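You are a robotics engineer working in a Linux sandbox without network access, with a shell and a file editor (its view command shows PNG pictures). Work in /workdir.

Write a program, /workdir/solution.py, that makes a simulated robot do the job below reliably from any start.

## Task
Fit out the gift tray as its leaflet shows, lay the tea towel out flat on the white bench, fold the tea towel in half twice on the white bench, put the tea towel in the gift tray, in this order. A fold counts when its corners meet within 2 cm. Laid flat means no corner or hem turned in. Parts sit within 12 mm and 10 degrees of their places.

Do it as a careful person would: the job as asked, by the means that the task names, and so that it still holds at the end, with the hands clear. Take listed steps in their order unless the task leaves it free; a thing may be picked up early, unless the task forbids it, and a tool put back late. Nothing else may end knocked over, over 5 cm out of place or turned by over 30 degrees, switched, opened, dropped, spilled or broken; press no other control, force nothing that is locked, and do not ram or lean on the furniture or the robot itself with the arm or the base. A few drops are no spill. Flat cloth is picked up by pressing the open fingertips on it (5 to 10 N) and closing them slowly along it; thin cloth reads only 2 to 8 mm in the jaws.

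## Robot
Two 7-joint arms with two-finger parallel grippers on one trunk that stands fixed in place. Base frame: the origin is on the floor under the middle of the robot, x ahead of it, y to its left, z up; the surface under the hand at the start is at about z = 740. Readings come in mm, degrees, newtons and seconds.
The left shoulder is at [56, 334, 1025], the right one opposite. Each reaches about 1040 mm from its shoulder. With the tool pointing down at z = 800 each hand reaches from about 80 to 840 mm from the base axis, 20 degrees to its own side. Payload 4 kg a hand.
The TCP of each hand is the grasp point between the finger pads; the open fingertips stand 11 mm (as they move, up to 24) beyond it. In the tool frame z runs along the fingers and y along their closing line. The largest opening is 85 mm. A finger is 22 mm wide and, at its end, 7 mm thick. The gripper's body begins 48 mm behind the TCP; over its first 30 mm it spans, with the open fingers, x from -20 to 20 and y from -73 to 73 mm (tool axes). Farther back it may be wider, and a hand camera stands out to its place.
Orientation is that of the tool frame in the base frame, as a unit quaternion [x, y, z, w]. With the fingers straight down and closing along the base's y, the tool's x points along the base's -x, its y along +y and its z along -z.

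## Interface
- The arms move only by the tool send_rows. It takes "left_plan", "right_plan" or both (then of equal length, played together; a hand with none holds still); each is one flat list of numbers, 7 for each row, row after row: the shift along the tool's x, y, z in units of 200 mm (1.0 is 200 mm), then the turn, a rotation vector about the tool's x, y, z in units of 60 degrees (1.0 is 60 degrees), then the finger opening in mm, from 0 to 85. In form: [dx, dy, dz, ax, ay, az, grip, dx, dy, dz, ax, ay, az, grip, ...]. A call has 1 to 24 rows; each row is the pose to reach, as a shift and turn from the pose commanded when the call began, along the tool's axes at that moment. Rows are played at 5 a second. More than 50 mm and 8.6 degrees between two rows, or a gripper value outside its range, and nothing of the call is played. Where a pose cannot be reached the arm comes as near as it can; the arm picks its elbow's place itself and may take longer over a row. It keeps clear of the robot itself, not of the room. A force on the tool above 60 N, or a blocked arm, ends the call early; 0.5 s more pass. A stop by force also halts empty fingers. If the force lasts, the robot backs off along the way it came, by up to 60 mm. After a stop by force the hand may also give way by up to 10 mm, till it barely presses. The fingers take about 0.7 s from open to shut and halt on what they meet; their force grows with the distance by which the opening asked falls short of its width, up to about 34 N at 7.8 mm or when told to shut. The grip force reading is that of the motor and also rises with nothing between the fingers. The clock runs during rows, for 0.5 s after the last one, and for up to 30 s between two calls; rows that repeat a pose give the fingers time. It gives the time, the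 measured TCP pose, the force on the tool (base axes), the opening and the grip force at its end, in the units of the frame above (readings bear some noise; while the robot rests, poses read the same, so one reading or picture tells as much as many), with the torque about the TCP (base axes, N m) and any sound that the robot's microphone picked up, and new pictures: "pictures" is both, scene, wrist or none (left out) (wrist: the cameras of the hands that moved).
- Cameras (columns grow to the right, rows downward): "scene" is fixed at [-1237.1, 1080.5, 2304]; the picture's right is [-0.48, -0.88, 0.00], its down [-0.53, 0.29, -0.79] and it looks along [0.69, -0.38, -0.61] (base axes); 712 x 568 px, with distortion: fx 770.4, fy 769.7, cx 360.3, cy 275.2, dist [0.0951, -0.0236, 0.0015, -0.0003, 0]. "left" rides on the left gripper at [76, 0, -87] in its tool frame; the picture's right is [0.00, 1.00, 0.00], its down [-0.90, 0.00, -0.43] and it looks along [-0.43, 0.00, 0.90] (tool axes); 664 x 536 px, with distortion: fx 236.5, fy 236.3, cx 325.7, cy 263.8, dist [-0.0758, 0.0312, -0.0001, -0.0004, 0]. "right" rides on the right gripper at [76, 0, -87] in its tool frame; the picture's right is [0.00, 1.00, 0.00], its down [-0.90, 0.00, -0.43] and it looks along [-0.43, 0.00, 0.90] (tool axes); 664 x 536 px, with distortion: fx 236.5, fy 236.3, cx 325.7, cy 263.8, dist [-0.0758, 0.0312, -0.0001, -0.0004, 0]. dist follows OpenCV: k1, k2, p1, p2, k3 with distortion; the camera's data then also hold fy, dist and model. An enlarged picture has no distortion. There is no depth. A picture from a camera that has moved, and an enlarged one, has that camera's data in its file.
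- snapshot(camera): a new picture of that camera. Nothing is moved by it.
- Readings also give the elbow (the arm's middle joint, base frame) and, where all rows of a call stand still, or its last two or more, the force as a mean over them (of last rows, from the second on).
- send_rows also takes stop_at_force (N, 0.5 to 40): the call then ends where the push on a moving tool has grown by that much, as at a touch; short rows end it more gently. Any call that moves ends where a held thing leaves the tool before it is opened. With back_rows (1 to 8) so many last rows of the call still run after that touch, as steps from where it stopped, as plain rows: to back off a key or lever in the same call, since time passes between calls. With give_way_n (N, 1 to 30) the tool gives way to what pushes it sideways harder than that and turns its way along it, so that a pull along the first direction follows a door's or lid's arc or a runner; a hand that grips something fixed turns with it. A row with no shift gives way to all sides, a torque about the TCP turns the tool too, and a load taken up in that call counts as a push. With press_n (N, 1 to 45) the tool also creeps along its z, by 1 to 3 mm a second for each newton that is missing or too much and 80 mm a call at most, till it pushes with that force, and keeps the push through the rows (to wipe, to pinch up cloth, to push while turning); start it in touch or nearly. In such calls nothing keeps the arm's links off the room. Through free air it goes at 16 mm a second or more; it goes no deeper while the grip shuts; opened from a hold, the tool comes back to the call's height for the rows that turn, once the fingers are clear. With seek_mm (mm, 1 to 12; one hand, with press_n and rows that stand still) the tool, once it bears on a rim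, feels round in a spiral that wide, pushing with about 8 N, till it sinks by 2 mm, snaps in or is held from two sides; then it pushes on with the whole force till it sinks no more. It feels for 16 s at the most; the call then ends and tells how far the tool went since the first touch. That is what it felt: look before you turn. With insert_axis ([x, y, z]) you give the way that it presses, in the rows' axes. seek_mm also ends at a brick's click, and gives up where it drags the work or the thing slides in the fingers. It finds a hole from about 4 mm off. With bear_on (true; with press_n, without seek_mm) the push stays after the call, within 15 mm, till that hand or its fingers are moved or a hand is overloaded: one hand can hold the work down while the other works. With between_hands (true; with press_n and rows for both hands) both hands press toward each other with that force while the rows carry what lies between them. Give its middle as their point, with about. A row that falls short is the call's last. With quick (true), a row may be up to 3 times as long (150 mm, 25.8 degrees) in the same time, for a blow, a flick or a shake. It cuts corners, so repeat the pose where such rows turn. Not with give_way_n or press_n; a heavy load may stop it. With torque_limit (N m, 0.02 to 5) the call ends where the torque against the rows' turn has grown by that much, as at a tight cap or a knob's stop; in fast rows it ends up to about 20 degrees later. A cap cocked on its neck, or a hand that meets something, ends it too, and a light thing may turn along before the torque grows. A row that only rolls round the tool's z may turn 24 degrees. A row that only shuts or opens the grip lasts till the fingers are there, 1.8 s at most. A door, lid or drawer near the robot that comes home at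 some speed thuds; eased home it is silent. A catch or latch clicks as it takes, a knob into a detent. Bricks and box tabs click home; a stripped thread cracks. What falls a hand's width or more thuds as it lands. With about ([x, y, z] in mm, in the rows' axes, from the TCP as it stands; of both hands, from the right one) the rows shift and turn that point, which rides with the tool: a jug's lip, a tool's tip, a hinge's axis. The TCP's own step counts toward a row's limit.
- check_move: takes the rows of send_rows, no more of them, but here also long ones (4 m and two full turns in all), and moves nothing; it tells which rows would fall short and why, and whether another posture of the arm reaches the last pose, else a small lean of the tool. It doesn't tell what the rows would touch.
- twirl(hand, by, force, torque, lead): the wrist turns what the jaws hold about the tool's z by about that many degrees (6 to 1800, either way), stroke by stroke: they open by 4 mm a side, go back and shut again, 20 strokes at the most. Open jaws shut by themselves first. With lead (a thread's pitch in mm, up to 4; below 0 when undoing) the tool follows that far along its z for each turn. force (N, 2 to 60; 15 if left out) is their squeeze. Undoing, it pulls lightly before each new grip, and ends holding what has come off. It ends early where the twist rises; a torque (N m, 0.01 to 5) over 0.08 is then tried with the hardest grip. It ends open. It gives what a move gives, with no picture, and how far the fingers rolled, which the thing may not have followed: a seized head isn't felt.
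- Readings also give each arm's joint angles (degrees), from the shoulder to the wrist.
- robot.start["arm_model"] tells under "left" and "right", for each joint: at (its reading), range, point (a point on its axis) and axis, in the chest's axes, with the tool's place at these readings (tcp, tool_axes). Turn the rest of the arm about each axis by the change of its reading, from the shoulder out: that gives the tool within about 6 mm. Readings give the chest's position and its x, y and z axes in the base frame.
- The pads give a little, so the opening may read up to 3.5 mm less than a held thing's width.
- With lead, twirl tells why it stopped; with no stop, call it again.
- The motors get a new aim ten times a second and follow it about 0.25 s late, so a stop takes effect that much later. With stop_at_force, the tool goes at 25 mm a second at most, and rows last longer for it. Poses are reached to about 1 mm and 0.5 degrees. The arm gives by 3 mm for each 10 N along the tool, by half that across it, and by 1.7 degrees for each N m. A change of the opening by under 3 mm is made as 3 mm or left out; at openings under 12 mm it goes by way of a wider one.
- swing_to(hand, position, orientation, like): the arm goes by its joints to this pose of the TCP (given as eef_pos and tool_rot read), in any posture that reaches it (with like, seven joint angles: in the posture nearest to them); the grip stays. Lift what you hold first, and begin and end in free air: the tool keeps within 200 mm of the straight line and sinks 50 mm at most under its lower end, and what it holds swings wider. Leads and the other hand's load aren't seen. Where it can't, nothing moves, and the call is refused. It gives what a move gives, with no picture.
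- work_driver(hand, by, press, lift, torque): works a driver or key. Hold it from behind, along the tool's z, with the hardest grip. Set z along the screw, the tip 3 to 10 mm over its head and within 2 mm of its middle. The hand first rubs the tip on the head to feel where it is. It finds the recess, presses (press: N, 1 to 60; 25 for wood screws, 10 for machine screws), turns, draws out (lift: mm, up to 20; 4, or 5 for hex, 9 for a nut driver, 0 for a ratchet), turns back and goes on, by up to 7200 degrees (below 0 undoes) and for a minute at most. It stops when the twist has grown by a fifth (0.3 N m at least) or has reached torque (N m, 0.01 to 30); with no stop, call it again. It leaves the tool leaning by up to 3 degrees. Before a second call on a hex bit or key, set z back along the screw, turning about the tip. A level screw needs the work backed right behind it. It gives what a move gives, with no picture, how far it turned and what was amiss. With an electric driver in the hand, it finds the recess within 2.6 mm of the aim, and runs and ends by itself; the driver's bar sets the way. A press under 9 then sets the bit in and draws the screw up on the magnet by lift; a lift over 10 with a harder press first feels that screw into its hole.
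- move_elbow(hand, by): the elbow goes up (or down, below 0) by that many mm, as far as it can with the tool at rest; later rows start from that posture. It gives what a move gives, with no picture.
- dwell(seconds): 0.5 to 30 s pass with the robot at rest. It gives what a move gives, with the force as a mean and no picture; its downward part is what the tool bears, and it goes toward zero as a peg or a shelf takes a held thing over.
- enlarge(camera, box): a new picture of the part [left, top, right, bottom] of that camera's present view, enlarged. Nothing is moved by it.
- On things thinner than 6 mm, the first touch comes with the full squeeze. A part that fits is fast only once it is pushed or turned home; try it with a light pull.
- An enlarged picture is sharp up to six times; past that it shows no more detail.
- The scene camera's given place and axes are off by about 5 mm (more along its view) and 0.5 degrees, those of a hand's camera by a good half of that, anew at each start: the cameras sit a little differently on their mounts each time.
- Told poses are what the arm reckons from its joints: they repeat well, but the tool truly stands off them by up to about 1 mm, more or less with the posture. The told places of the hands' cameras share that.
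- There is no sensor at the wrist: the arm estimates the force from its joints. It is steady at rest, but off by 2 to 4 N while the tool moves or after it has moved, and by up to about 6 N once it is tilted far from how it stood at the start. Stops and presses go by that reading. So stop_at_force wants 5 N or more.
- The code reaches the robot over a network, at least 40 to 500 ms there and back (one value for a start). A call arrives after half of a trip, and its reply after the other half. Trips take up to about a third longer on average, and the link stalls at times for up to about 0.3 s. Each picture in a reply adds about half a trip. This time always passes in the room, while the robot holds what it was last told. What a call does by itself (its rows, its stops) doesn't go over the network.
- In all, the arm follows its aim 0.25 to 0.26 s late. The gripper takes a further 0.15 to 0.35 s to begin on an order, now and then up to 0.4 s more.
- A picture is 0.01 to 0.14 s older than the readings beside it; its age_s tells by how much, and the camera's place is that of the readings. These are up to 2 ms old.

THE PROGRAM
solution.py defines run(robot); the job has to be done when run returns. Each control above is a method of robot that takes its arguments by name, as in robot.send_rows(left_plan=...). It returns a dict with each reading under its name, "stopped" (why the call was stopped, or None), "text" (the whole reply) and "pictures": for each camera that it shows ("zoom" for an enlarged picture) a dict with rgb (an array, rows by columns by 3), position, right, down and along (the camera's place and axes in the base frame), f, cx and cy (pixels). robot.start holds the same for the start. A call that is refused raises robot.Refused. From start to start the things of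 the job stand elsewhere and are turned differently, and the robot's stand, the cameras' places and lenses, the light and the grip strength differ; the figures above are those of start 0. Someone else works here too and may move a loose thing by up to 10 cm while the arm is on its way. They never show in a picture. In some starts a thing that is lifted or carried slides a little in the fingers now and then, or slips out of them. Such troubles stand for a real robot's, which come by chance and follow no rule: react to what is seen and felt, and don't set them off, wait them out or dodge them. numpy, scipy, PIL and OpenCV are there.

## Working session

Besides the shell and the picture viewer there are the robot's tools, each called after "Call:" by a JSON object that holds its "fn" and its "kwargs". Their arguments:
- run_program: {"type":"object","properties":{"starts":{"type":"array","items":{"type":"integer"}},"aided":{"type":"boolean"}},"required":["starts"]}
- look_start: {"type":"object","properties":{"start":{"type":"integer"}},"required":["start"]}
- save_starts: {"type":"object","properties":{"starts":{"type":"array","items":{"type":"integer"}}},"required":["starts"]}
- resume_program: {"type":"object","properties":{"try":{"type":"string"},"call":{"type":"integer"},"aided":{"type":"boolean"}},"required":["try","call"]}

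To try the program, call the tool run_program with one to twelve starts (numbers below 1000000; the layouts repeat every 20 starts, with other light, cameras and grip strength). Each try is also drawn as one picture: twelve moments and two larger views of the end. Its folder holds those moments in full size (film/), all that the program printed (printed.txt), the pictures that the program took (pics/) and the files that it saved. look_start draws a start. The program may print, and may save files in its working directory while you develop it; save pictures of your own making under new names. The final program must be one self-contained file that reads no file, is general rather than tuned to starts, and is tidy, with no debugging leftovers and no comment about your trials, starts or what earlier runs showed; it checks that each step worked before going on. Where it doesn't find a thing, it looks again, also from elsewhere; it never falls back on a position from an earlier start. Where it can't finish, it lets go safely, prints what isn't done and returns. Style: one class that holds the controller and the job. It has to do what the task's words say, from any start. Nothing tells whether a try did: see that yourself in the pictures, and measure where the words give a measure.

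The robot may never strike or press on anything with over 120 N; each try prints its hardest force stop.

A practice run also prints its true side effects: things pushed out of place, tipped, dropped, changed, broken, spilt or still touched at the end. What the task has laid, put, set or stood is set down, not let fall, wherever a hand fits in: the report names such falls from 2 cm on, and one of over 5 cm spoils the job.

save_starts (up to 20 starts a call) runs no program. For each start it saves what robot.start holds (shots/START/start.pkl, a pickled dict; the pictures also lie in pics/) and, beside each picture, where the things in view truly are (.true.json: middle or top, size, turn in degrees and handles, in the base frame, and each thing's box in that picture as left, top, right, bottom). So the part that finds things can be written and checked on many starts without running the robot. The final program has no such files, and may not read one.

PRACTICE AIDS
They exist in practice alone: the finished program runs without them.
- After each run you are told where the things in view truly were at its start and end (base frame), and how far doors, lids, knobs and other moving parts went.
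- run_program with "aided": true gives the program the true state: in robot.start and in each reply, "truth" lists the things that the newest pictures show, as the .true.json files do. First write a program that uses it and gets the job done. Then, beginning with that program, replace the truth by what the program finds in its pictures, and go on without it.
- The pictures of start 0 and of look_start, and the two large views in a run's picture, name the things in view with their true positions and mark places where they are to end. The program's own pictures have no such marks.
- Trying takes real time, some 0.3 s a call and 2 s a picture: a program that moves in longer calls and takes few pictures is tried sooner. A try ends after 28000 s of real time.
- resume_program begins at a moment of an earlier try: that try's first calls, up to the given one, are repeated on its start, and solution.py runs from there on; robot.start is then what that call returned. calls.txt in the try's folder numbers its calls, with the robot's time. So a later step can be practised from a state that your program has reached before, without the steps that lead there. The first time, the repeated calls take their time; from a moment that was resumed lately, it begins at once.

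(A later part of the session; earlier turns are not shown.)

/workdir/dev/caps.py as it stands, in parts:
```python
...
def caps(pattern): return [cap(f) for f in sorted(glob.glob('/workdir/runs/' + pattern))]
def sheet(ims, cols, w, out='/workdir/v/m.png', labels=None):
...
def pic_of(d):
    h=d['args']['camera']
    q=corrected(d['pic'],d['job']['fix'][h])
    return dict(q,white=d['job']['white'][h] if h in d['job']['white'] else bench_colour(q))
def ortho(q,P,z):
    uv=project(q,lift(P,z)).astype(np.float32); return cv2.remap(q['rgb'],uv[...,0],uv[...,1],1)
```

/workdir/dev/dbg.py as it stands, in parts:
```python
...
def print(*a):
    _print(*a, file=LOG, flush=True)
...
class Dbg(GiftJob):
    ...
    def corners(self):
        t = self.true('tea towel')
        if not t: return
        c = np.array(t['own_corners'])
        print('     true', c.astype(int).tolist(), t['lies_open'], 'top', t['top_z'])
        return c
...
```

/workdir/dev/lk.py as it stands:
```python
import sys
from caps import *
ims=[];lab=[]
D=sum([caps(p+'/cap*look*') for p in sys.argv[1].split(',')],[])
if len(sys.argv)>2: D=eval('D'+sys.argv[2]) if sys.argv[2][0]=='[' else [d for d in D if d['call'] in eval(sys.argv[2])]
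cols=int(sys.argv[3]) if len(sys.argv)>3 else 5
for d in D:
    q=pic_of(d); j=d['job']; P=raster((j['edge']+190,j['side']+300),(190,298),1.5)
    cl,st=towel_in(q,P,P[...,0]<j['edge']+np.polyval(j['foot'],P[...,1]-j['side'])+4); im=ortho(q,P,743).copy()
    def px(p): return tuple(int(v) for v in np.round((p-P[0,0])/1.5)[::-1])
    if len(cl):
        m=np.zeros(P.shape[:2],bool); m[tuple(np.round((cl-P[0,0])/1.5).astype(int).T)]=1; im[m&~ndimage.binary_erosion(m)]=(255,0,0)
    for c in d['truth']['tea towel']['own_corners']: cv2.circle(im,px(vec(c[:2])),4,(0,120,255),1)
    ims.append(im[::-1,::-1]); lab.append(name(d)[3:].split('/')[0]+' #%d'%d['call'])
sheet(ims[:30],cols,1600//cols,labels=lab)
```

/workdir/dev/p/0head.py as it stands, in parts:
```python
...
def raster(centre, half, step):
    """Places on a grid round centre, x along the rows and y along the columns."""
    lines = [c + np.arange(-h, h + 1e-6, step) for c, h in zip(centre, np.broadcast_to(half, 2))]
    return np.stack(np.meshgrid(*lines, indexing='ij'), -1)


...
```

```bash
cd /workdir; for k in 8 9 12 15 17; do echo "=== $k"; sed -n '/^END/,$p' runs/043_start$k/log.txt | cut -c1-170 | head -70; done
```

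```text
=== 8
END t 186.2 -90.0 ('div', [1, 71, 10], 0) ('pink', [76, 105, 10], 0) ('blue', [-17, 103, 10], 0) ('yellow', [-91, 105, 10], 0)
bench -199.0 470.0
#97 t194 look [142 220] a0 g52 [36, 30] | 0.29 [[231,348,1],[138,247,1],[354,207,10],[305,384,1]]
#99   pinch l [219 211] y92 c1:88 w [3.6] apart 669
#103 t220 lookR foot [ -5.  365.5]
#107   pinch l [160 340] y201 c0:41 w [3.2] apart 789
#111 t253 lookR
#113   pinch r [331 178] y163 c2:40 w [2.8] apart 446
      stretch 442 -> 483 [-0.2  0.7  1.2  1.4  1.8  2.1  3. ]
#124 t281 lookR
#126   pinch r [110 212] y330 c1:40 w [3.2] apart 329
      stretch 323 -> 340 [-0.   0.4  2.   4.2]
#136 t317 look [241 322] a0 g161 [221, 64] | 0.43 [[-15,384,-100],[-11,16,-62],[245,10,1],[-13,146,-99]]
   #137 short left [282. 298. 904.] for [226. 334. 775.] [ 13.  -6.   0. 145.   6.  30. -17.]
   #137 short right [444. -75. 878.] for [451.  32. 775.] [ 27.  27. -17. 111.  31.  36. -66.]
#141 t326 look [241 321] a0 g161 [221, 64] | 0.43 [[-15,384,-100],[-11,16,-62],[245,10,1],[-13,146,-99]]
#143   pinch l [38 31] y91 c1:52 w [2.8] apart 527
#147 t353 lookR foot [ -5.  365.5]
#151   pinch l [138 252] y203 c0:40 w [4.8] apart 709
#155 t381 lookR
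#159   pinch l [164 234] y122 c2:39 w [2.4] apart 689
#163 t413 lookR
#167   pinch l [208 228] y138 c0:43 w [3.6] apart 684
#171 t445 lookR
#175 t457 put_down () -> None
#179 t466 look [141 340] a13 g60 [78, 77] | 0.28 [[138,523,36],[127,334,17],[210,253,1],[205,383,12]]
#181   pinch l [144 320] y264 c1:21 w [2.8] apart 771
#185 t491 lookR foot [ -5.  365.5]
#189   pinch l [228 233] y151 c0:40 w [3.2] apart 688
#193 t526 lookR
#195   pinch r [176 195] y167 c2:43 w [4.0] apart 396
      stretch 389 -> 478 [0.1 0.5 0.7 0.8 0.6 1.3 1.4 1.  1.5 2.2 2.4 2.7 5.1]
#212 t560 lookR
#214   pinch r [175 189] y162 c1:41 w [2.4] apart 322
      stretch 316 -> 341 [-0.1  0.6  1.2  1.6  3.1]
#228 t595 put_down () -> None
STUCK the tea towel isn't on the bench
=== 9
END t 228.0 -90.0 ('div', [0, 70, 10], 0) ('pink', [78, 105, 10], 0) ('blue', [-15, 106, 10], 0) ('yellow', [-90, 106, 10], 0)
bench -198.0 464.0
#110 t237 look [171 224] a0 g46 [91, 41] | 0.31 [[187,305,1],[116,185,1],[362,170,1],[276,352,5]]
#112   pinch l [176 174] y266 c1:60 w [3.6] apart 778
#116 t264 lookR foot [ 14.  345.4]
#120   pinch l [318 378] y166 c3:39 w [0.0] apart 975
#123   pinch l [320 386] y166 c3:49 w [4.4] apart 983
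#127 t309 lookR
#131   pinch l [236 236] y142 c1:39 w [2.8] apart 833
#135 t343 lookR
#137   pinch r [184 216] y193 c3:41 w [4.0] apart 371
      stretch 365 -> 382 [0.8 1.3 2.4 4.3]
#145 t370 lookR
   #146 short right [280. 334. 968.] for [235. 421. 773.] [ 64.  59. -41.  32.  40.  88. -69.]
#146   pinch r [ 57 268] y221 c2:42 w [46.0] apart 328
   #148 short right [ 280.  331. 1058.] for [240. 415. 773.] [ 74.  64. -87.   1.  92. 108. -58.]
#148   pinch r [ 63 262] y221 c2:49 w [58.0] apart 386
   #149 short right [ 279.  329. 1064.] for [ 280.  331. 1148.] [ 74.  63. -87.   1.  92. 109. -58.]
   #151 stopped: in row 15 (right hand): the arm was blocked (forearm on something outside)
#153 t393 put_down () -> None
   #154 stopped: in row 3 (right hand): the arm was blocked (forearm on something outside)
#157 t400 look [331 165] a-41 g81 [245, 170] | 0.31 [[334,103,9],[184,248,28],[82,301,1],[289,39,1]]
#159   pinch l [ 95 246] y245 c2:57 w [2.4] apart 631
#163 t422 lookR foot [ 14.  345.4]
   #164 stopped: in row 14 (right hand): the arm was blocked (forearm on something outside)
#167   pinch l [191 199] y149 c3:23 w [2.8] apart 573
#171 t456 lookR
#173   pinch r [202 174] y222 c2:42 w [3.6] apart 418
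      stretch 412 -> 477 [1.6 1.4 1.3 1.5 1.8 2.  2.4 2.2 3.9 5. ]
#187 t491 lookR
#189   pinch r [174 178] y246 c1:39 w [2.8] apart 334
      stretch 329 -> 370 [1.6 2.2 2.6 2.1 1.5 2.5 5.3]
   #199 stopped: in row 14 (right hand): the arm was blocked (forearm on something outside)
#201 t527 look [164 365] a33 g125 [210, 46] | 0.39 [[-25,392,-85],[-58,37,1],[217,11,6],[-17,199,0]]
   #202 short left [234. 449. 898.] for [176. 472. 775.] [-42.  -4.   5. 145. -15.  33.  59.]
   #202 short right [362. 111. 860.] for [373. 179. 775.] [  28.   55.  -65.   94.   70.   72. -106.]
   #204 stopped: in row 10 (right hand): the arm was blocked (upper arm on something outside)
#206 t538 look [164 364] a33 g125 [212, 46] | 0.39 [[-25,392,-84],[-59,37,1],[217,11,6],[-17,199,0]]
#208   pinch l [39 45] y87 c1:99 w [0.0] apart 479
#211   pinch l [47 44] y87 c1:106 w [4.0] apart 476
#215 t573 lookR foot [ 14.  345.4]
   #216 stopped: in row 14 (right hand): the arm was blocked (upper arm on something outside)
#219   pinch l [152 265] y204 c0:21 w [3.6] apart 663
#223 t608 lookR
   #224 stopped: in row 15 (right hand): the arm was blocked (upper arm on something outside)
#227   pinch l [198 222] y219 c2:43 w [3.6] apart 635
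#231 t638 lookR
   #232 stopped: in row 15 (right hand): the arm was blocked (upper arm on something outside)
#235   pinch l [216 245] y142 c0:47 w [3.2] apart 667
#239 t670 lookR
   #240 stopped: in row 16 (right hand): the arm was blocked (upper arm on something outside)
   #243 stopped: in row 3 (right hand): the arm was blocked (upper arm on something outside)
#243 t681 put_down () -> None
   #244 stopped: in row 3 (right hand): the arm was blocked (upper arm on something outside)
#246 t686 look [125 366] a6 g50 [343, 77] | 0.28 [[187,564,40],[209,262,3],[181,221,10],[175,524,36]]
#248   pinch l [189 268] y107 c1:21 w [4.4] apart 730
#252 t708 lookR foot [ 14.  345.4]
   #253 stopped: in row 17 (right hand): the arm was blocked (upper arm on something outside)
#257   pinch l [169 329] y293 c0:65 w [3.6] apart 802
#261 t744 lookR
   #262 stopped: in row 17 (right hand): the arm was blocked (upper arm on something outside)
#265   pinch l [136 290] y204 c1:34 w [2.0] apart 774
   #267 stopped: in row 23 (left hand): the held thing left the tool
   #269 stopped: in row 4 (right hand): the arm was blocked (upper arm on something outside)
#269 t782 put_down () -> None
STUCK the tea towel isn't laid flat
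=== 12
END t 338.5 -91.0 ('div', [1, 71, 10], 0) ('pink', [80, 102, 10], 0) ('blue', [-13, 107, 10], 0) ('yellow', [-31, 48, 14], 90)
bench -214.0 486.0
#155 t349 look [ 97 181] a0 g42 [31, 29] | 0.27 [[277,329,1],[193,207,1],[422,226,58],[352,383,1]]
#157   pinch l [233 213] y249 c1:40 w [6.8] apart 668
#161 t371 lookR foot [ 14.  359.4]
#165   pinch l [268 316] y139 c3:20 w [3.1] apart 765
#169 t407 lookR
#171   pinch r [ 52 207] y304 c1:39 w [4.1] apart 397
      stretch 390 -> 439 [0.7 2.1 1.6 1.4 3.1 2.9 3.4 3.9]
#183 t447 lookR
#185   pinch r [181 201] y158 c2:41 w [3.1] apart 276
   #186 short left [ 550.  367. 1093.] for [ 550.  367. 1094.] [ 11.  26.  27.  66. -11.  90.  16.]
   #186 short right [ 549.   94. 1085.] for [ 547.   93. 1093.] [ 33.  45. -27.  35.  21.  93. -56.]
#189 t469 put_down () -> None
#192 t475 look [144 310] a-3 g69 [91, 63] | 0.26 [[115,140,1],[120,46,1],[176,67,2],[178,280,19]]
#194   pinch l [157  57] y78 c2:21 w [2.7] apart 525
#198 t503 lookR foot [ 14.  359.4]
#200   pinch r [203 166] y149 c3:41 w [4.1] apart 423
      stretch 418 -> 459 [0.7 2.2 2.  1.7 2.6 3.4 3.8]
#211 t536 lookR
#213   pinch r [ 86 198] y329 c0:42 w [2.7] apart 331
      stretch 327 -> 336 [0.5 2.4 3.6]
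#222 t575 look [235 419] a2 g22 [426, 43] | 0.79 [[-5,18,-56],[-3,419,-90],[218,460,1],[239,44,1]]
#228 t591 look [297 429] a-1 g131 [423, 144] | 0.98 [[10,14,1],[12,442,2],[328,443,3],[311,25,1]]
#230   pinch l [ 30 404] y176 c1:42 r [27 53] y182 c0:41 w [0.0, 7.5] apart 349
#233   pinch l [ 30 396] y176 c1:37 w [4.8] apart 339
      stretch 335 -> 336 [1.8 4.9]
#240 t639 look [240 427] a0 g9 [430, 37] | 0.84 [[0,13,-62],[-4,433,-63],[249,442,2],[235,24,1]]
      [blue [432 -32 765] y-91 t0]
#246 t657 look [298 428] a2 g124 [423, 78] | 1.0 [[14,11,1],[9,439,2],[325,449,3],[314,30,1]]
#248   pinch l [ 26 400] y175 c1:42 r [30 49] y184 c0:41 w [2.4, 3.1] apart 348
      stretch 341 -> 350 [0.1 1.7 5.5]
#256 t694 look [232 423] a0 g12 [418, 28] | 0.83 [[0,24,-61],[-3,446,-60],[247,455,1],[231,52,1]]
STUCK the tea towel isn't laid flat
=== 15
END t 228.6 -91.0 ('div', [1, 70, 10], 0) ('pink', [77, 102, 10], 0) ('blue', [-16, 104, 10], 0) ('yellow', [-90, 105, 10], 0)
bench -203.0 489.99999999999994
#107 t238 look [190 216] a0 g57 [99, 43] | 0.27 [[166,287,1],[98,158,1],[324,182,44],[232,342,1]]
#109   pinch l [143 163] y253 c1:44 w [4.8] apart 763
#113 t266 lookR foot [ 17.  271.7]
#117   pinch l [181 349] y130 c3:38 w [4.0] apart 940
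#121 t305 lookR
#125   pinch l [190 237] y133 c2:9 w [2.4] apart 835
#129 t334 lookR
#131   pinch r [147 206] y225 c3:29 w [7.6] apart 378
      stretch 375 -> 400 [-0.4  0.4  1.   1.5  2.6]
#140 t365 lookR
#142   pinch r [ 53 232] y234 c1:39 w [4.0] apart 235
      stretch 230 -> 271 [-0.3  0.5  1.3  0.6  0.6  1.8  4.3]
#154 t403 look [293 302] a-2 g82 [284, 213] | 0.61 [[274,58,9],[-3,71,-96],[-19,380,-104],[136,292,1]]
#160 t423 look [279 418] a0 g94 [299, 294] | 0.73 [[267,23,4],[-3,185,-116],[-9,476,-14],[187,313,1]]
#162   pinch l [ 36 143] y250 c1:57 w [3.6] apart 750
#166 t451 lookR foot [ 17.  269.7]
#170   pinch l [205 304] y229 c3:40 w [2.4] apart 901
#174 t481 lookR
#178   pinch l [253 249] y137 c1:26 w [7.6] apart 850
#182 t517 lookR
#186   pinch l [203 315] y217 c3:18 w [8.4] apart 909
#190 t554 lookR
#194 t566 put_down () -> None
#198 t575 look [185 357] a21 g65 [301, 180] | 0.44 [[119,466,8],[190,217,8],[145,263,8],[178,574,9]]
#200   pinch l [194 257] y205 c1:39 w [3.2] apart 852
#204 t599 lookR foot [ 17.  271.7]
#208   pinch l [234 254] y147 c3:66 w [8.0] apart 854
#212 t630 lookR
#216   pinch l [144 320] y115 c2:35 w [6.0] apart 909
#220 t666 lookR
#224   pinch l [169 280] y195 c0:42 w [11.2] apart 877
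#228 t697 lookR
#230   pinch r [149 196] y222 c2:43 w [2.8] apart 390
      stretch 384 -> 433 [-0.4  0.1  0.8  1.1  1.2  1.4  1.6  2.4]
#242 t727 lookR
#244   pinch r [144 135] y260 c1:75 w [2.8] apart 327
      stretch 323 -> 348 [0.5 0.8 1.2 1.9 3.3]
#258 t768 put_down () -> None
STUCK the tea towel isn't on the bench
=== 17
END t 200.8 -90.0 ('div', [0, 70, 10], 0) ('pink', [77, 105, 10], 0) ('blue', [-16, 105, 10], 0) ('yellow', [-91, 104, 10], 0)
bench -200.0 486.0
#105 t208 look [174 219] a0 g50 [92, 37] | 0.27 [[186,253,1],[119,122,1],[338,148,2],[240,308,5]]
#107   pinch l [159 134] y76 c1:41 w [5.6] apart 599
#111 t229 lookR foot [  0. 380.]
#116   pinch l [239 374] y243 c3:40 w [3.9] apart 825
#120 t264 lookR
#124   pinch l [103 230] y103 c2:72 w [9.5] apart 692
#128 t292 lookR
#132   pinch l [173 271] y136 c3:42 w [4.5] apart 725
#136 t322 lookR
#138   pinch r [114 188] y293 c2:39 w [4.5] apart 406
      stretch 401 -> 458 [-0.7 -0.7  0.8  0.5  1.1  1.1  1.4  1.7  2.1]
#151 t356 lookR
#153   pinch r [134 208] y162 c1:36 w [3.9] apart 299
      stretch 293 -> 326 [0.3 0.9 1.3 0.9 0.9 3.4]
#169 t400 put_down () -> None
STUCK the tea towel isn't on the bench
```

```bash
cd /workdir/dev; cat caps.py; cat > lk0.py <<'E'
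import sys
from caps import *
ims=[];lab=[]
for k in (0,1,2,3,4,5,6,8,9,12,15,17):
    d=caps('043_start%d/cap*look*'%k)[0]
    q=pic_of(d); j=d['job']
    c=np.array(d['truth']['tea towel']['own_corners'])
    P=raster(c[:,:2].mean(0),(170,170),0.85)
    im=ortho(q,P,750).copy()
    def px(p): return tuple(int(v) for v in np.round((p-P[0,0])/0.85)[::-1])
    im=np.ascontiguousarray(im[::-1,::-1])
    for i,cc in enumerate(c):
        u=px(cc[:2]); u=(im.shape[1]-1-u[0],im.shape[0]-1-u[1])
        cv2.circle(im,u,5,(255,0,0),1); cv2.putText(im,str(i),(u[0]+6,u[1]),0,0.6,(255,0,0),2)
    ims.append(im); lab.append(str(k))
sheet(ims,4,400,labels=lab)
E
python3 lk0.py
```

```text
import pickle, glob, cv2, numpy as np
def cap(f):
    d = pickle.load(open(f, 'rb')); p = d['pic']
    p['rgb'] = cv2.imdecode(p['rgb'], cv2.IMREAD_COLOR)
    d['file'] = f
    return d
def caps(pattern): return [cap(f) for f in sorted(glob.glob('/workdir/runs/' + pattern))]
def sheet(ims, cols, w, out='/workdir/v/m.png', labels=None):
    h = int(max(w * im.shape[0] / im.shape[1] for im in ims)); tiles = []
    for i, im in enumerate(ims):
        if im.dtype != np.uint8: im = np.clip(im, 0, 255).astype(np.uint8)
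        if im.ndim == 2: im = np.dstack([im] * 3)
        t = np.zeros((h, w, 3), np.uint8); r = cv2.resize(im[..., ::-1], (w, int(w * im.shape[0] / im.shape[1])), interpolation=cv2.INTER_AREA); t[:r.shape[0]] = r
        if labels: cv2.putText(t, str(labels[i]), (3, 13), 0, 0.45, (0, 0, 255), 1)
        tiles.append(t)
    while len(tiles) % cols: tiles.append(tiles[0] * 0)
    cv2.imwrite(out, np.vstack([np.hstack(tiles[i:i + cols]) for i in range(0, len(tiles), cols)]))
def name(d): return d['file'].split('/')[-2].replace('_start', 's') + '/' + d['file'].split('/')[-1][3:-4]
exec(open('/workdir/dev/p/0head.py').read())
np.set_printoptions(precision=1,suppress=True,linewidth=250)
def pic_of(d):
    h=d['args']['camera']
    q=corrected(d['pic'],d['job']['fix'][h])
    return dict(q,white=d['job']['white'][h] if h in d['job']['white'] else bench_colour(q))
def ortho(q,P,z):
    uv=project(q,lift(P,z)).astype(np.float32); return cv2.remap(q['rgb'],uv[...,0],uv[...,1],1)
```

View /workdir/v/m.png

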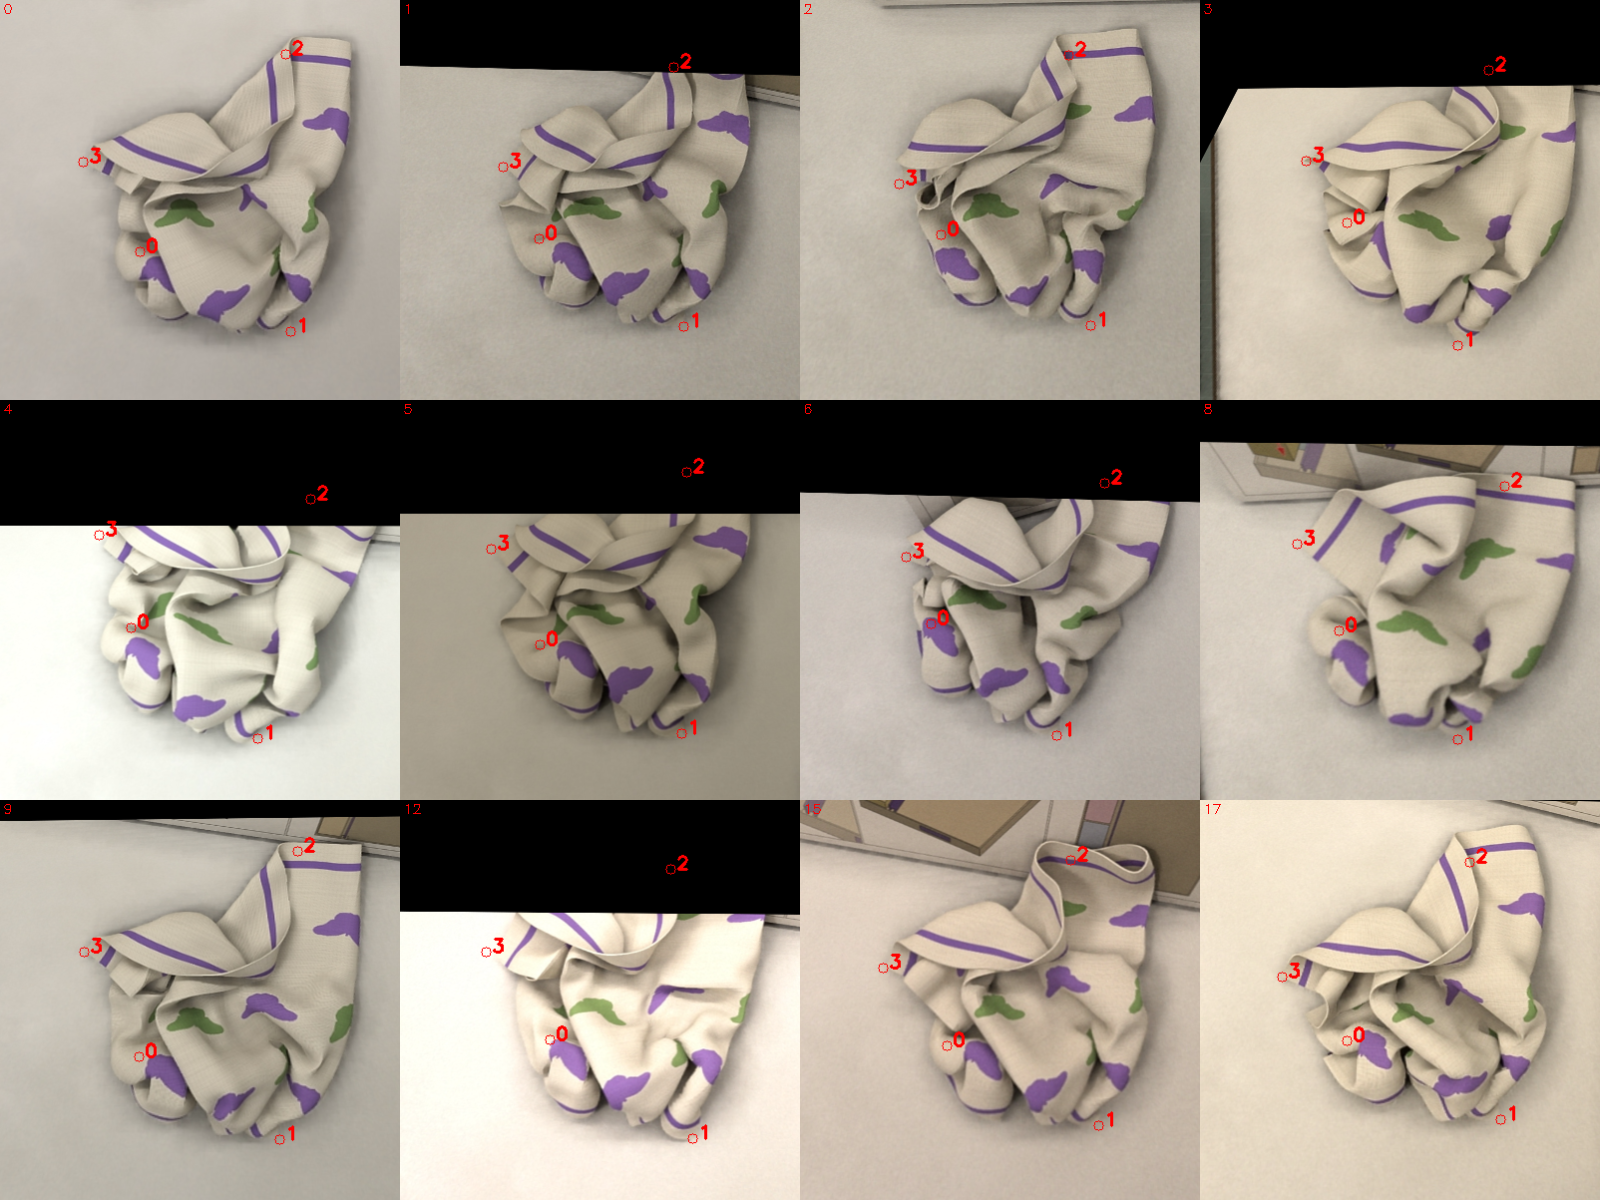

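```bash
cd /workdir/dev; python3 lk.py 043_start1,043_start6,043_start12,043_start2 '(147,162,178,211,224,113,124,141,156,168,174,184,201,222,228,240,246,185,198,204,214,220)' 6; ls ../runs/043_start9/film ../runs/043_start6/film
```

```text
../runs/043_start6/film:
00_0s.png
01_31s.png
02_62s.png
03_82s.png
04_109s.png
05_139s.png
06_175s.png
07_219s.png
08_281s.png
09_335s.png
10_415s.png
11_519s.png

../runs/043_start9/film:
00_0s.png
01_30s.png
02_77s.png
03_104s.png
04_134s.png
05_170s.png
06_242s.png
07_299s.png
08_378s.png
09_472s.png
10_667s.png
11_783s.png
```

View /workdir/v/m.png

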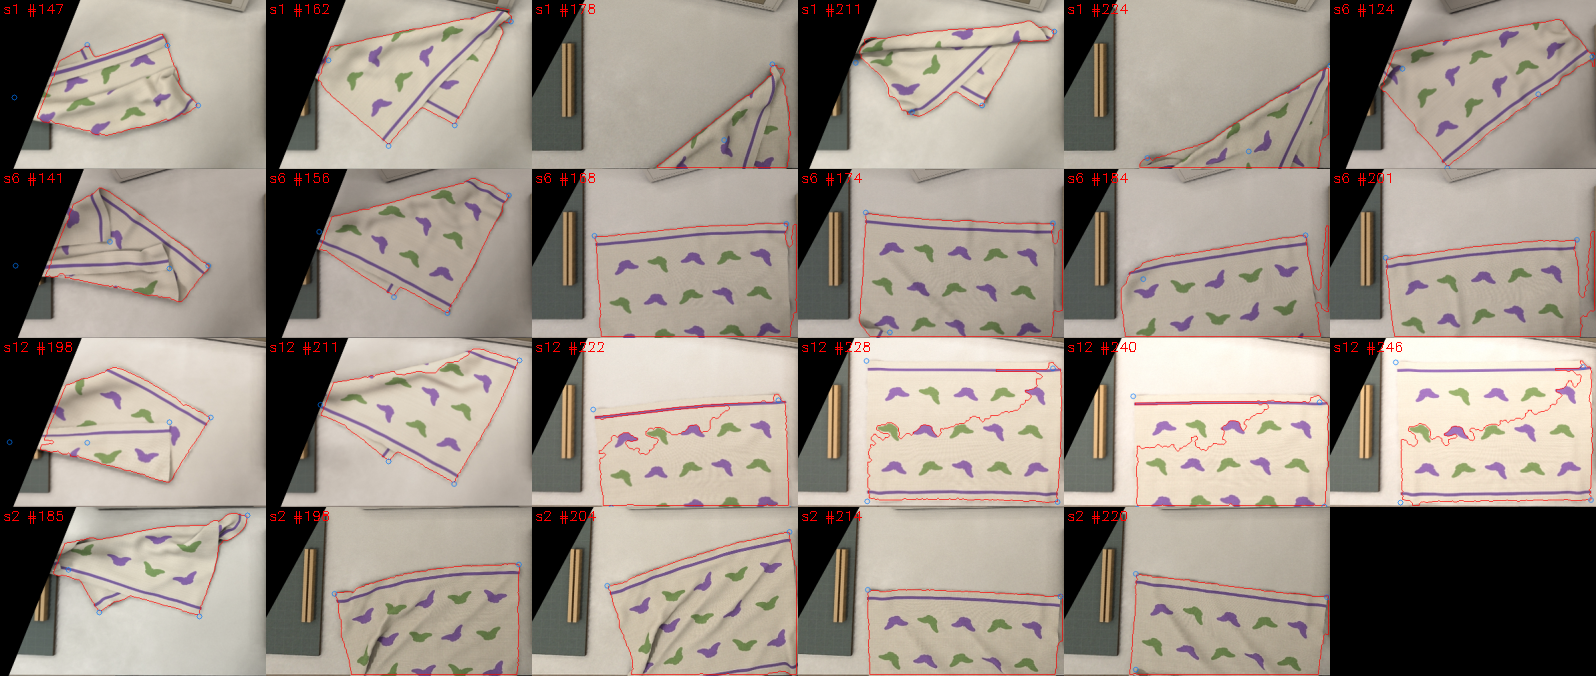

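View /workdir/runs/043_start9/film.png

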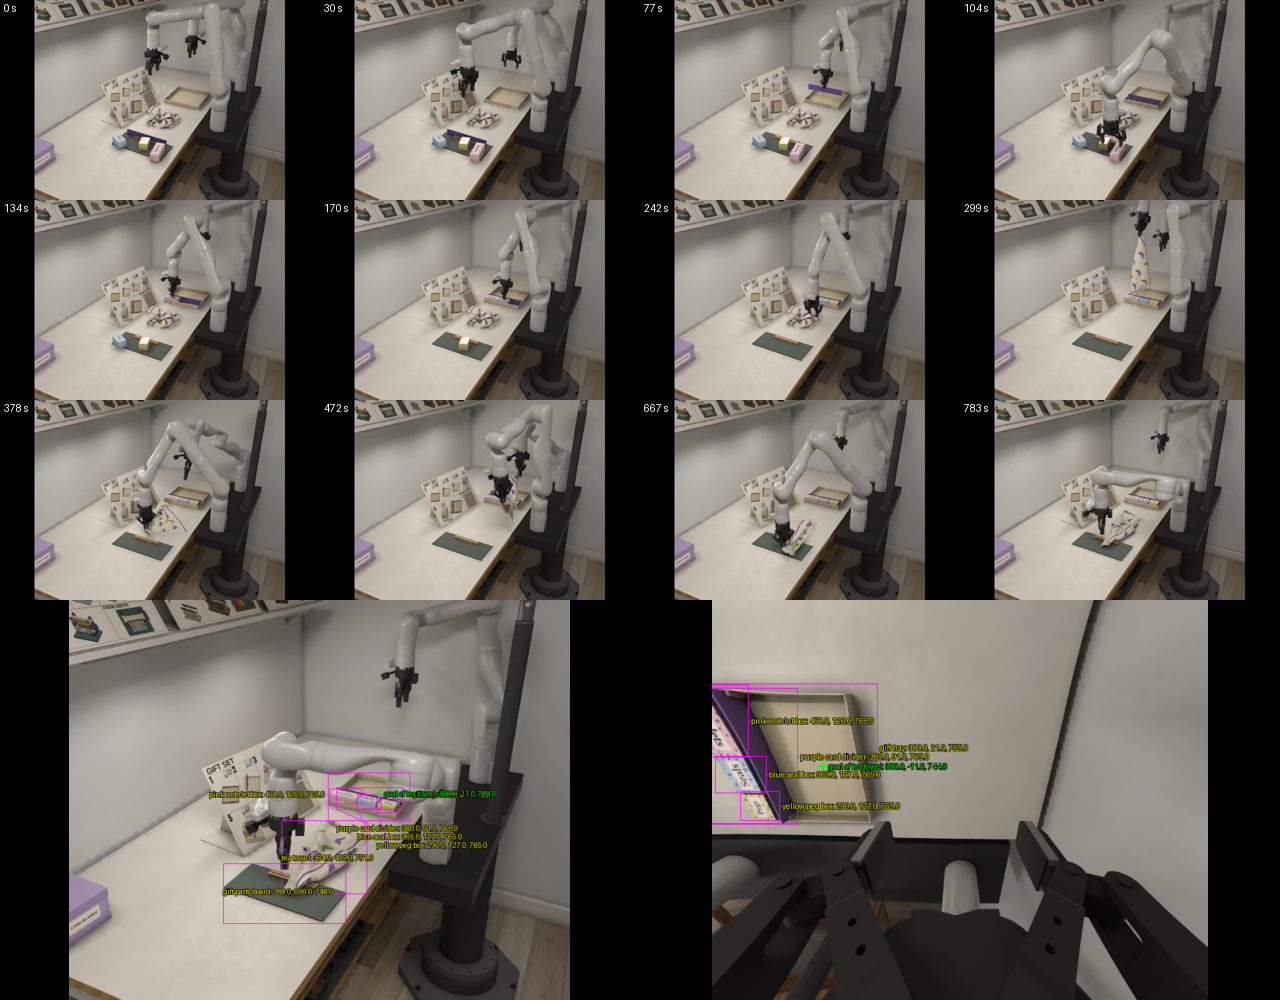

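```bash
cd /workdir/dev; python3 lk.py 043_start5,043_start0,043_start2,043_start8,043_start17,043_start4 '(158,166,174,182,196,103,111,119,127,139,106,114,122,130,145,112,120,128,136,151,308,317,325,333,345,147,155,163,171)' 6
```

```text
(no output)
```

View /workdir/v/m.png

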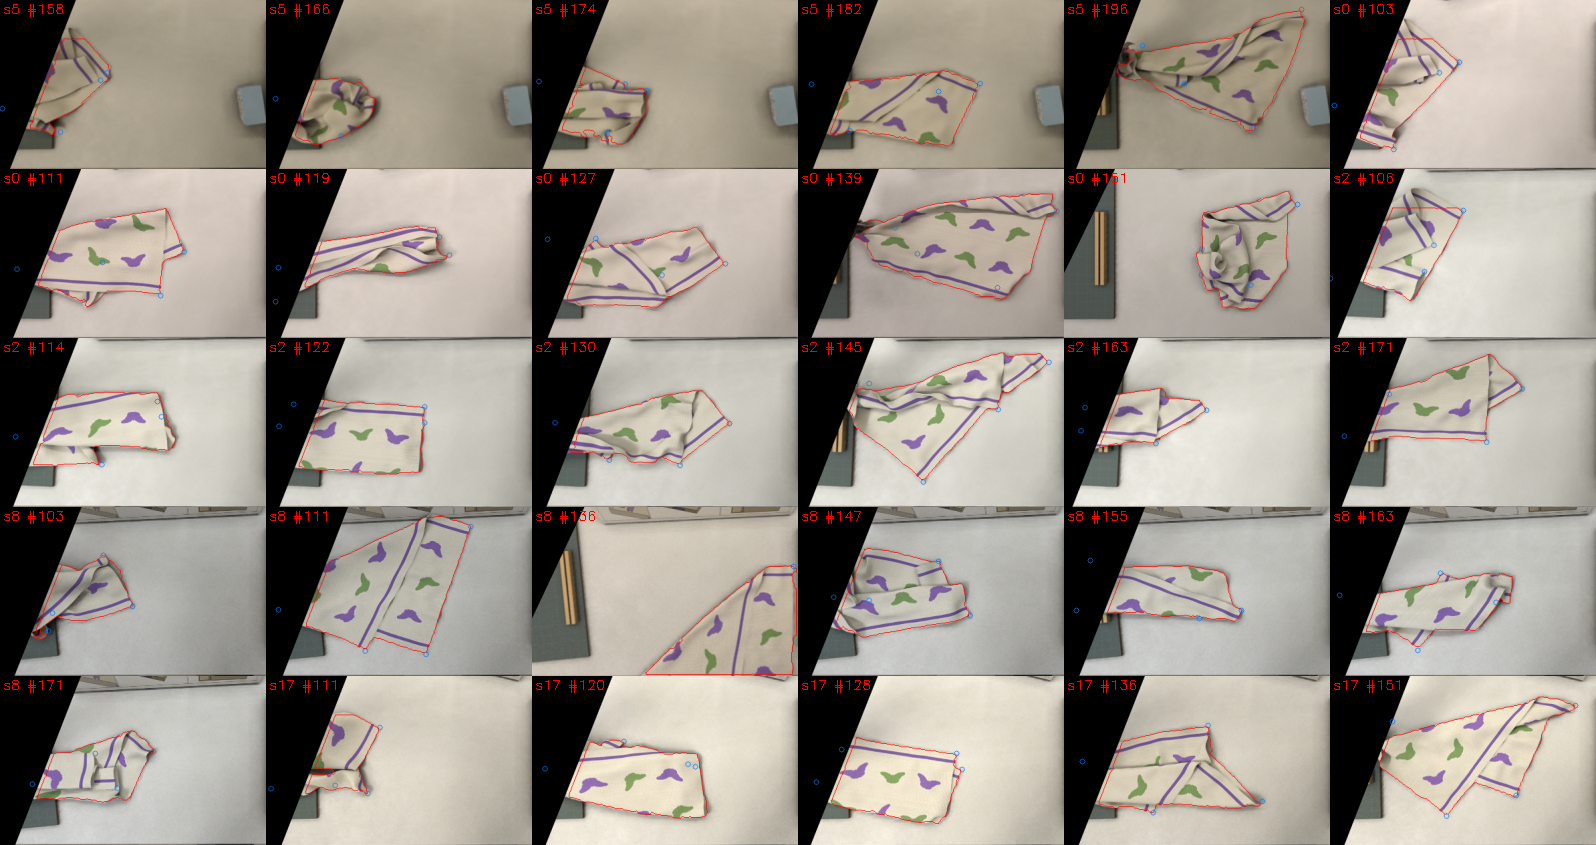

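```bash
cd /workdir; cp solution.py dev/sol043.py; cat > solution.py <<'E'
import time, numpy as np
def run(robot):
    t0 = time.time()
    for h in ('left', 'right'):
        print(h, [(j['range']) for j in robot.start['arm_model'][h]['joints']] if 'joints' in robot.start['arm_model'][h] else robot.start['arm_model'][h].keys())
    robot.dwell(seconds=20)
    print('t0 %.0f t1 %.0f' % (t0 % 10000, time.time() % 10000))
E
nproc; which gcc cc g++ clang; python3 -c "import numba" ; python3 -c "import mujoco"; cat dev/kin.py | head -60; cat dev/sim.py
```

```text
2
import numpy as np, pickle
from scipy.spatial.transform import Rotation as Rot
from scipy.optimize import least_squares
d=pickle.load(open('/workdir/shots/0/start.pkl','rb'))
def fk(h,q):
    m=d['arm_model'][h]; R=np.eye(3); t=np.zeros(3); pts=[]
    for a,p,q0,qi in zip(m['axis'],m['point'],m['at'],q):
        pts.append(R@np.array(p)+t)
        Ri=Rot.from_rotvec(np.array(a)/np.linalg.norm(a)*np.radians(qi-q0)).as_matrix()
        t=t+R@(np.array(p)-Ri@p); R=R@Ri
    c=np.array(d['chest position'])
    return R@np.array(m['tcp'])+t+c, R@np.array(m['tool_axes']).T, np.array(pts)+c
if __name__=='__main__':
    np.set_printoptions(precision=2,suppress=True)
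    for h in ('left','right'):
        for q in ([0,20,0,90,0,70,0],[0,20,0,90,0,70,90],[30,20,0,90,0,70,90],[0,0,0,2,0,0,0]):
            p,R,pts=fk(h,q); print(h,q,p,'x',R[:,0],'z',R[:,2]); 
        print(pts)
    print(fk('right',[-33.5, 36.1, -91.1, 117.9, 34.0, 21.6, 175.4])[2])
"""Dry run: ideal robot that just follows rows, to catch exceptions and unreachable poses."""
import sys,pickle,numpy as np
from caps import *
src=open('/workdir/solution.py').read(); G={}; exec(src[:src.index('import pickle, time, sys')],G)
J=G['GiftJob']
class R:
    Refused=Exception
    start=pickle.load(open('/workdir/shots/0/start.pkl','rb'))
class D(J):
    worst=[]
    def play(s,paths,**o):
        for h,p in paths.items():
            for a in p:
                v=G['strain'](h,a[0],a[1]); tw=G['twist'](h,a[0],a[1])
                if v>12 or abs(tw)>150: s.worst.append((sys._getframe(3).f_code.co_name+'/'+sys._getframe(2).f_code.co_name,h[0],int(v),int(tw),a[0].astype(int).tolist()))
            s.at[h],s.axes[h],s.grip[h]=p[-1]; s.reply[h+'_grip_width']=max(p[-1][2],2)
        return True
    def swing(s,h,at,axes): s.at[h],s.axes[h]=at,axes
    def picture(s,h,box=None): return None
    def look(s,hand='left',leaflet=False):
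        if hand=='left': s.park('right')
        s.view(s.spot(215,225-70*(hand=='right'))[:2],1140,180,None,hand); return s.q.pop(0),[]
def rect(j,c,size,a=0):
    g=raster((0,0),np.array(size)/2,2).reshape(-1,2); return j.spot(*c)[:2]+g[:,:1]*heading(a)+g[:,1:]*heading(a+90)
for tx,ty in ((380,-130),(380,20),(430,-130),(430,-30),(480,-80),(480,20)):
    j=D(R()); j.worst=[]; j.tray=vec(tx,ty); j.edge,j.side,j.board,j.foot=tx-199,ty+135,480,vec(0,340)
    j.reply['left_joint angles']=j.reply['right_joint angles']=[0,20,0,0,0,0,0]
    for h in HANDS: j.swing(h,*G['PARKED'][h])
    j.q=[rect(j,(165,420),(100,100),45),rect(j,(165,170),(100,100),45),rect(j,(130,180),(100,100),45),rect(j,(130,229),(260,433))]
    j.unravel(rect(j,(200,260),(150,150)),[]); j.lay_by_hem()
    j.q=[rect(j,(165,200),(313,400))]*(ty==20)+[rect(j,(153,156),(313,216)),rect(j,(199,190),(216,156))]
    c=j.fold_once(rect(j,(165,229),(313,433))); c=j.fold_again(c); j.stow(c)
    W={}
    for w in j.worst: W[w[:2]]=max(W.get(w[:2],w),w,key=lambda w:w[2])
    print(tx,ty,*W.values(),sep='\n    ')which: no gcc in (/usr/local/sbin:/usr/local/bin:/usr/sbin:/usr/bin:/sbin:/bin)
which: no cc in (/usr/local/sbin:/usr/local/bin:/usr/sbin:/usr/bin:/sbin:/bin)
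which: no g++ in (/usr/local/sbin:/usr/local/bin:/usr/sbin:/usr/bin:/sbin:/bin)
which: no clang in (/usr/local/sbin:/usr/local/bin:/usr/sbin:/usr/bin:/sbin:/bin)
Traceback (most recent call last):
  File "<string>", line 1, in <module>
    import numba
ModuleNotFoundError: No module named 'numba'
```

Call:
{"fn": "run_program", "kwargs": {"starts": [0], "aided": true}}

```text
start 0: the program ran to its end; ended at 21 s after 1 calls; force stops 0; side effects: none; picture: runs/044_start0/film.png
truly, at the start (base frame, mm): purple card divider middle [435.0, 565.0, 767.0], turned -90.0 degrees; pink notelet box middle [294.0, 671.0, 767.0], turned 38.0 degrees; blue seal box middle [546.0, 678.0, 767.0], turned -105.0 degrees; yellow peg box middle [435.0, 655.0, 767.0], turned 71.0 degrees; tea towel middle [421.0, 298.0, 757.0], its own corners [[379.0, 374.0, 741.0], [311.0, 245.0, 741.0], [547.0, 250.0, 741.0], [455.0, 422.0, 741.0]], 27% lying open; white bench top [630.0, 230.0, 740.0], turned -90.0 degrees; gift tray top [430.0, -112.0, 744.0], turned -90.0 degrees; gift tray middle [430.0, -80.0, 755.0], turned -90.0 degrees; gift set leaflet middle [752.0, 215.0, 873.0], turned -77.0 degrees; gift parts board middle [435.0, 610.0, 748.0], turned -90.0 degrees
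truly, at the end (base frame, mm): purple card divider middle [435.0, 565.0, 767.0], turned -90.0 degrees; pink notelet box middle [294.0, 671.0, 767.0], turned 38.0 degrees; blue seal box middle [546.0, 678.0, 767.0], turned -105.0 degrees; yellow peg box middle [435.0, 655.0, 767.0], turned 71.0 degrees; tea towel middle [421.0, 298.0, 757.0], its own corners [[379.0, 374.0, 741.0], [311.0, 245.0, 741.0], [547.0, 250.0, 741.0], [455.0, 422.0, 741.0]], 27% lying open; white bench top [630.0, 230.0, 740.0], turned -90.0 degrees; gift tray top [430.0, -112.0, 744.0], turned -90.0 degrees; gift tray middle [430.0, -80.0, 755.0], turned -90.0 degrees; gift set leaflet middle [752.0, 215.0, 873.0], turned -77.0 degrees; gift parts board middle [435.0, 610.0, 748.0], turned -90.0 degrees
left dict_keys(['at', 'range', 'point', 'axis', 'slides', 'tcp', 'tool_axes'])
right dict_keys(['at', 'range', 'point', 'axis', 'slides', 'tcp', 'tool_axes'])
t0 1185 t1 1199
```

Call:
{"fn": "run_program", "kwargs": {"starts": [1], "aided": true}}

```text
start 1: the program ran to its end; ended at 21 s after 1 calls; force stops 0; side effects: none; picture: runs/045_start1/film.png
truly, at the start (base frame, mm): purple card divider middle [385.0, 515.0, 767.0], turned -90.0 degrees; pink notelet box middle [223.0, 636.0, 766.0], turned 0.0 degrees; blue seal box middle [555.0, 630.0, 766.0], turned -89.0 degrees; yellow peg box middle [328.0, 617.0, 767.0], turned 101.0 degrees; tea towel middle [463.0, 239.0, 758.0], its own corners [[431.0, 316.0, 741.0], [356.0, 193.0, 741.0], [577.0, 201.0, 764.0], [492.0, 347.0, 741.0]], 26% lying open; white bench top [580.0, 180.0, 740.0], turned -90.0 degrees; gift tray top [380.0, -162.0, 744.0], turned -90.0 degrees; gift set leaflet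 middle [674.0, 243.0, 873.0], turned -102.0 degrees; gift tray middle [380.0, -130.0, 755.0], turned -90.0 degrees; gift parts board middle [385.0, 560.0, 748.0], turned -90.0 degrees
truly, at the end (base frame, mm): purple card divider middle [385.0, 515.0, 767.0], turned -90.0 degrees; pink notelet box middle [223.0, 636.0, 766.0], turned 0.0 degrees; blue seal box middle [555.0, 630.0, 766.0], turned -89.0 degrees; yellow peg box middle [328.0, 617.0, 767.0], turned 101.0 degrees; tea towel middle [463.0, 239.0, 758.0], its own corners [[431.0, 316.0, 741.0], [356.0, 193.0, 741.0], [577.0, 201.0, 764.0], [492.0, 347.0, 741.0]], 26% lying open; white bench top [580.0, 180.0, 740.0], turned -90.0 degrees; gift tray top [380.0, -162.0, 744.0], turned -90.0 degrees; gift set leaflet middle [674.0, 243.0, 873.0], turned -102.0 degrees; gift tray middle [380.0, -130.0, 755.0], turned -90.0 degrees; gift parts board middle [385.0, 560.0, 748.0], turned -90.0 degrees
left dict_keys(['at', 'range', 'point', 'axis', 'slides', 'tcp', 'tool_axes'])
right dict_keys(['at', 'range', 'point', 'axis', 'slides', 'tcp', 'tool_axes'])
t0 1231 t1 1241
```

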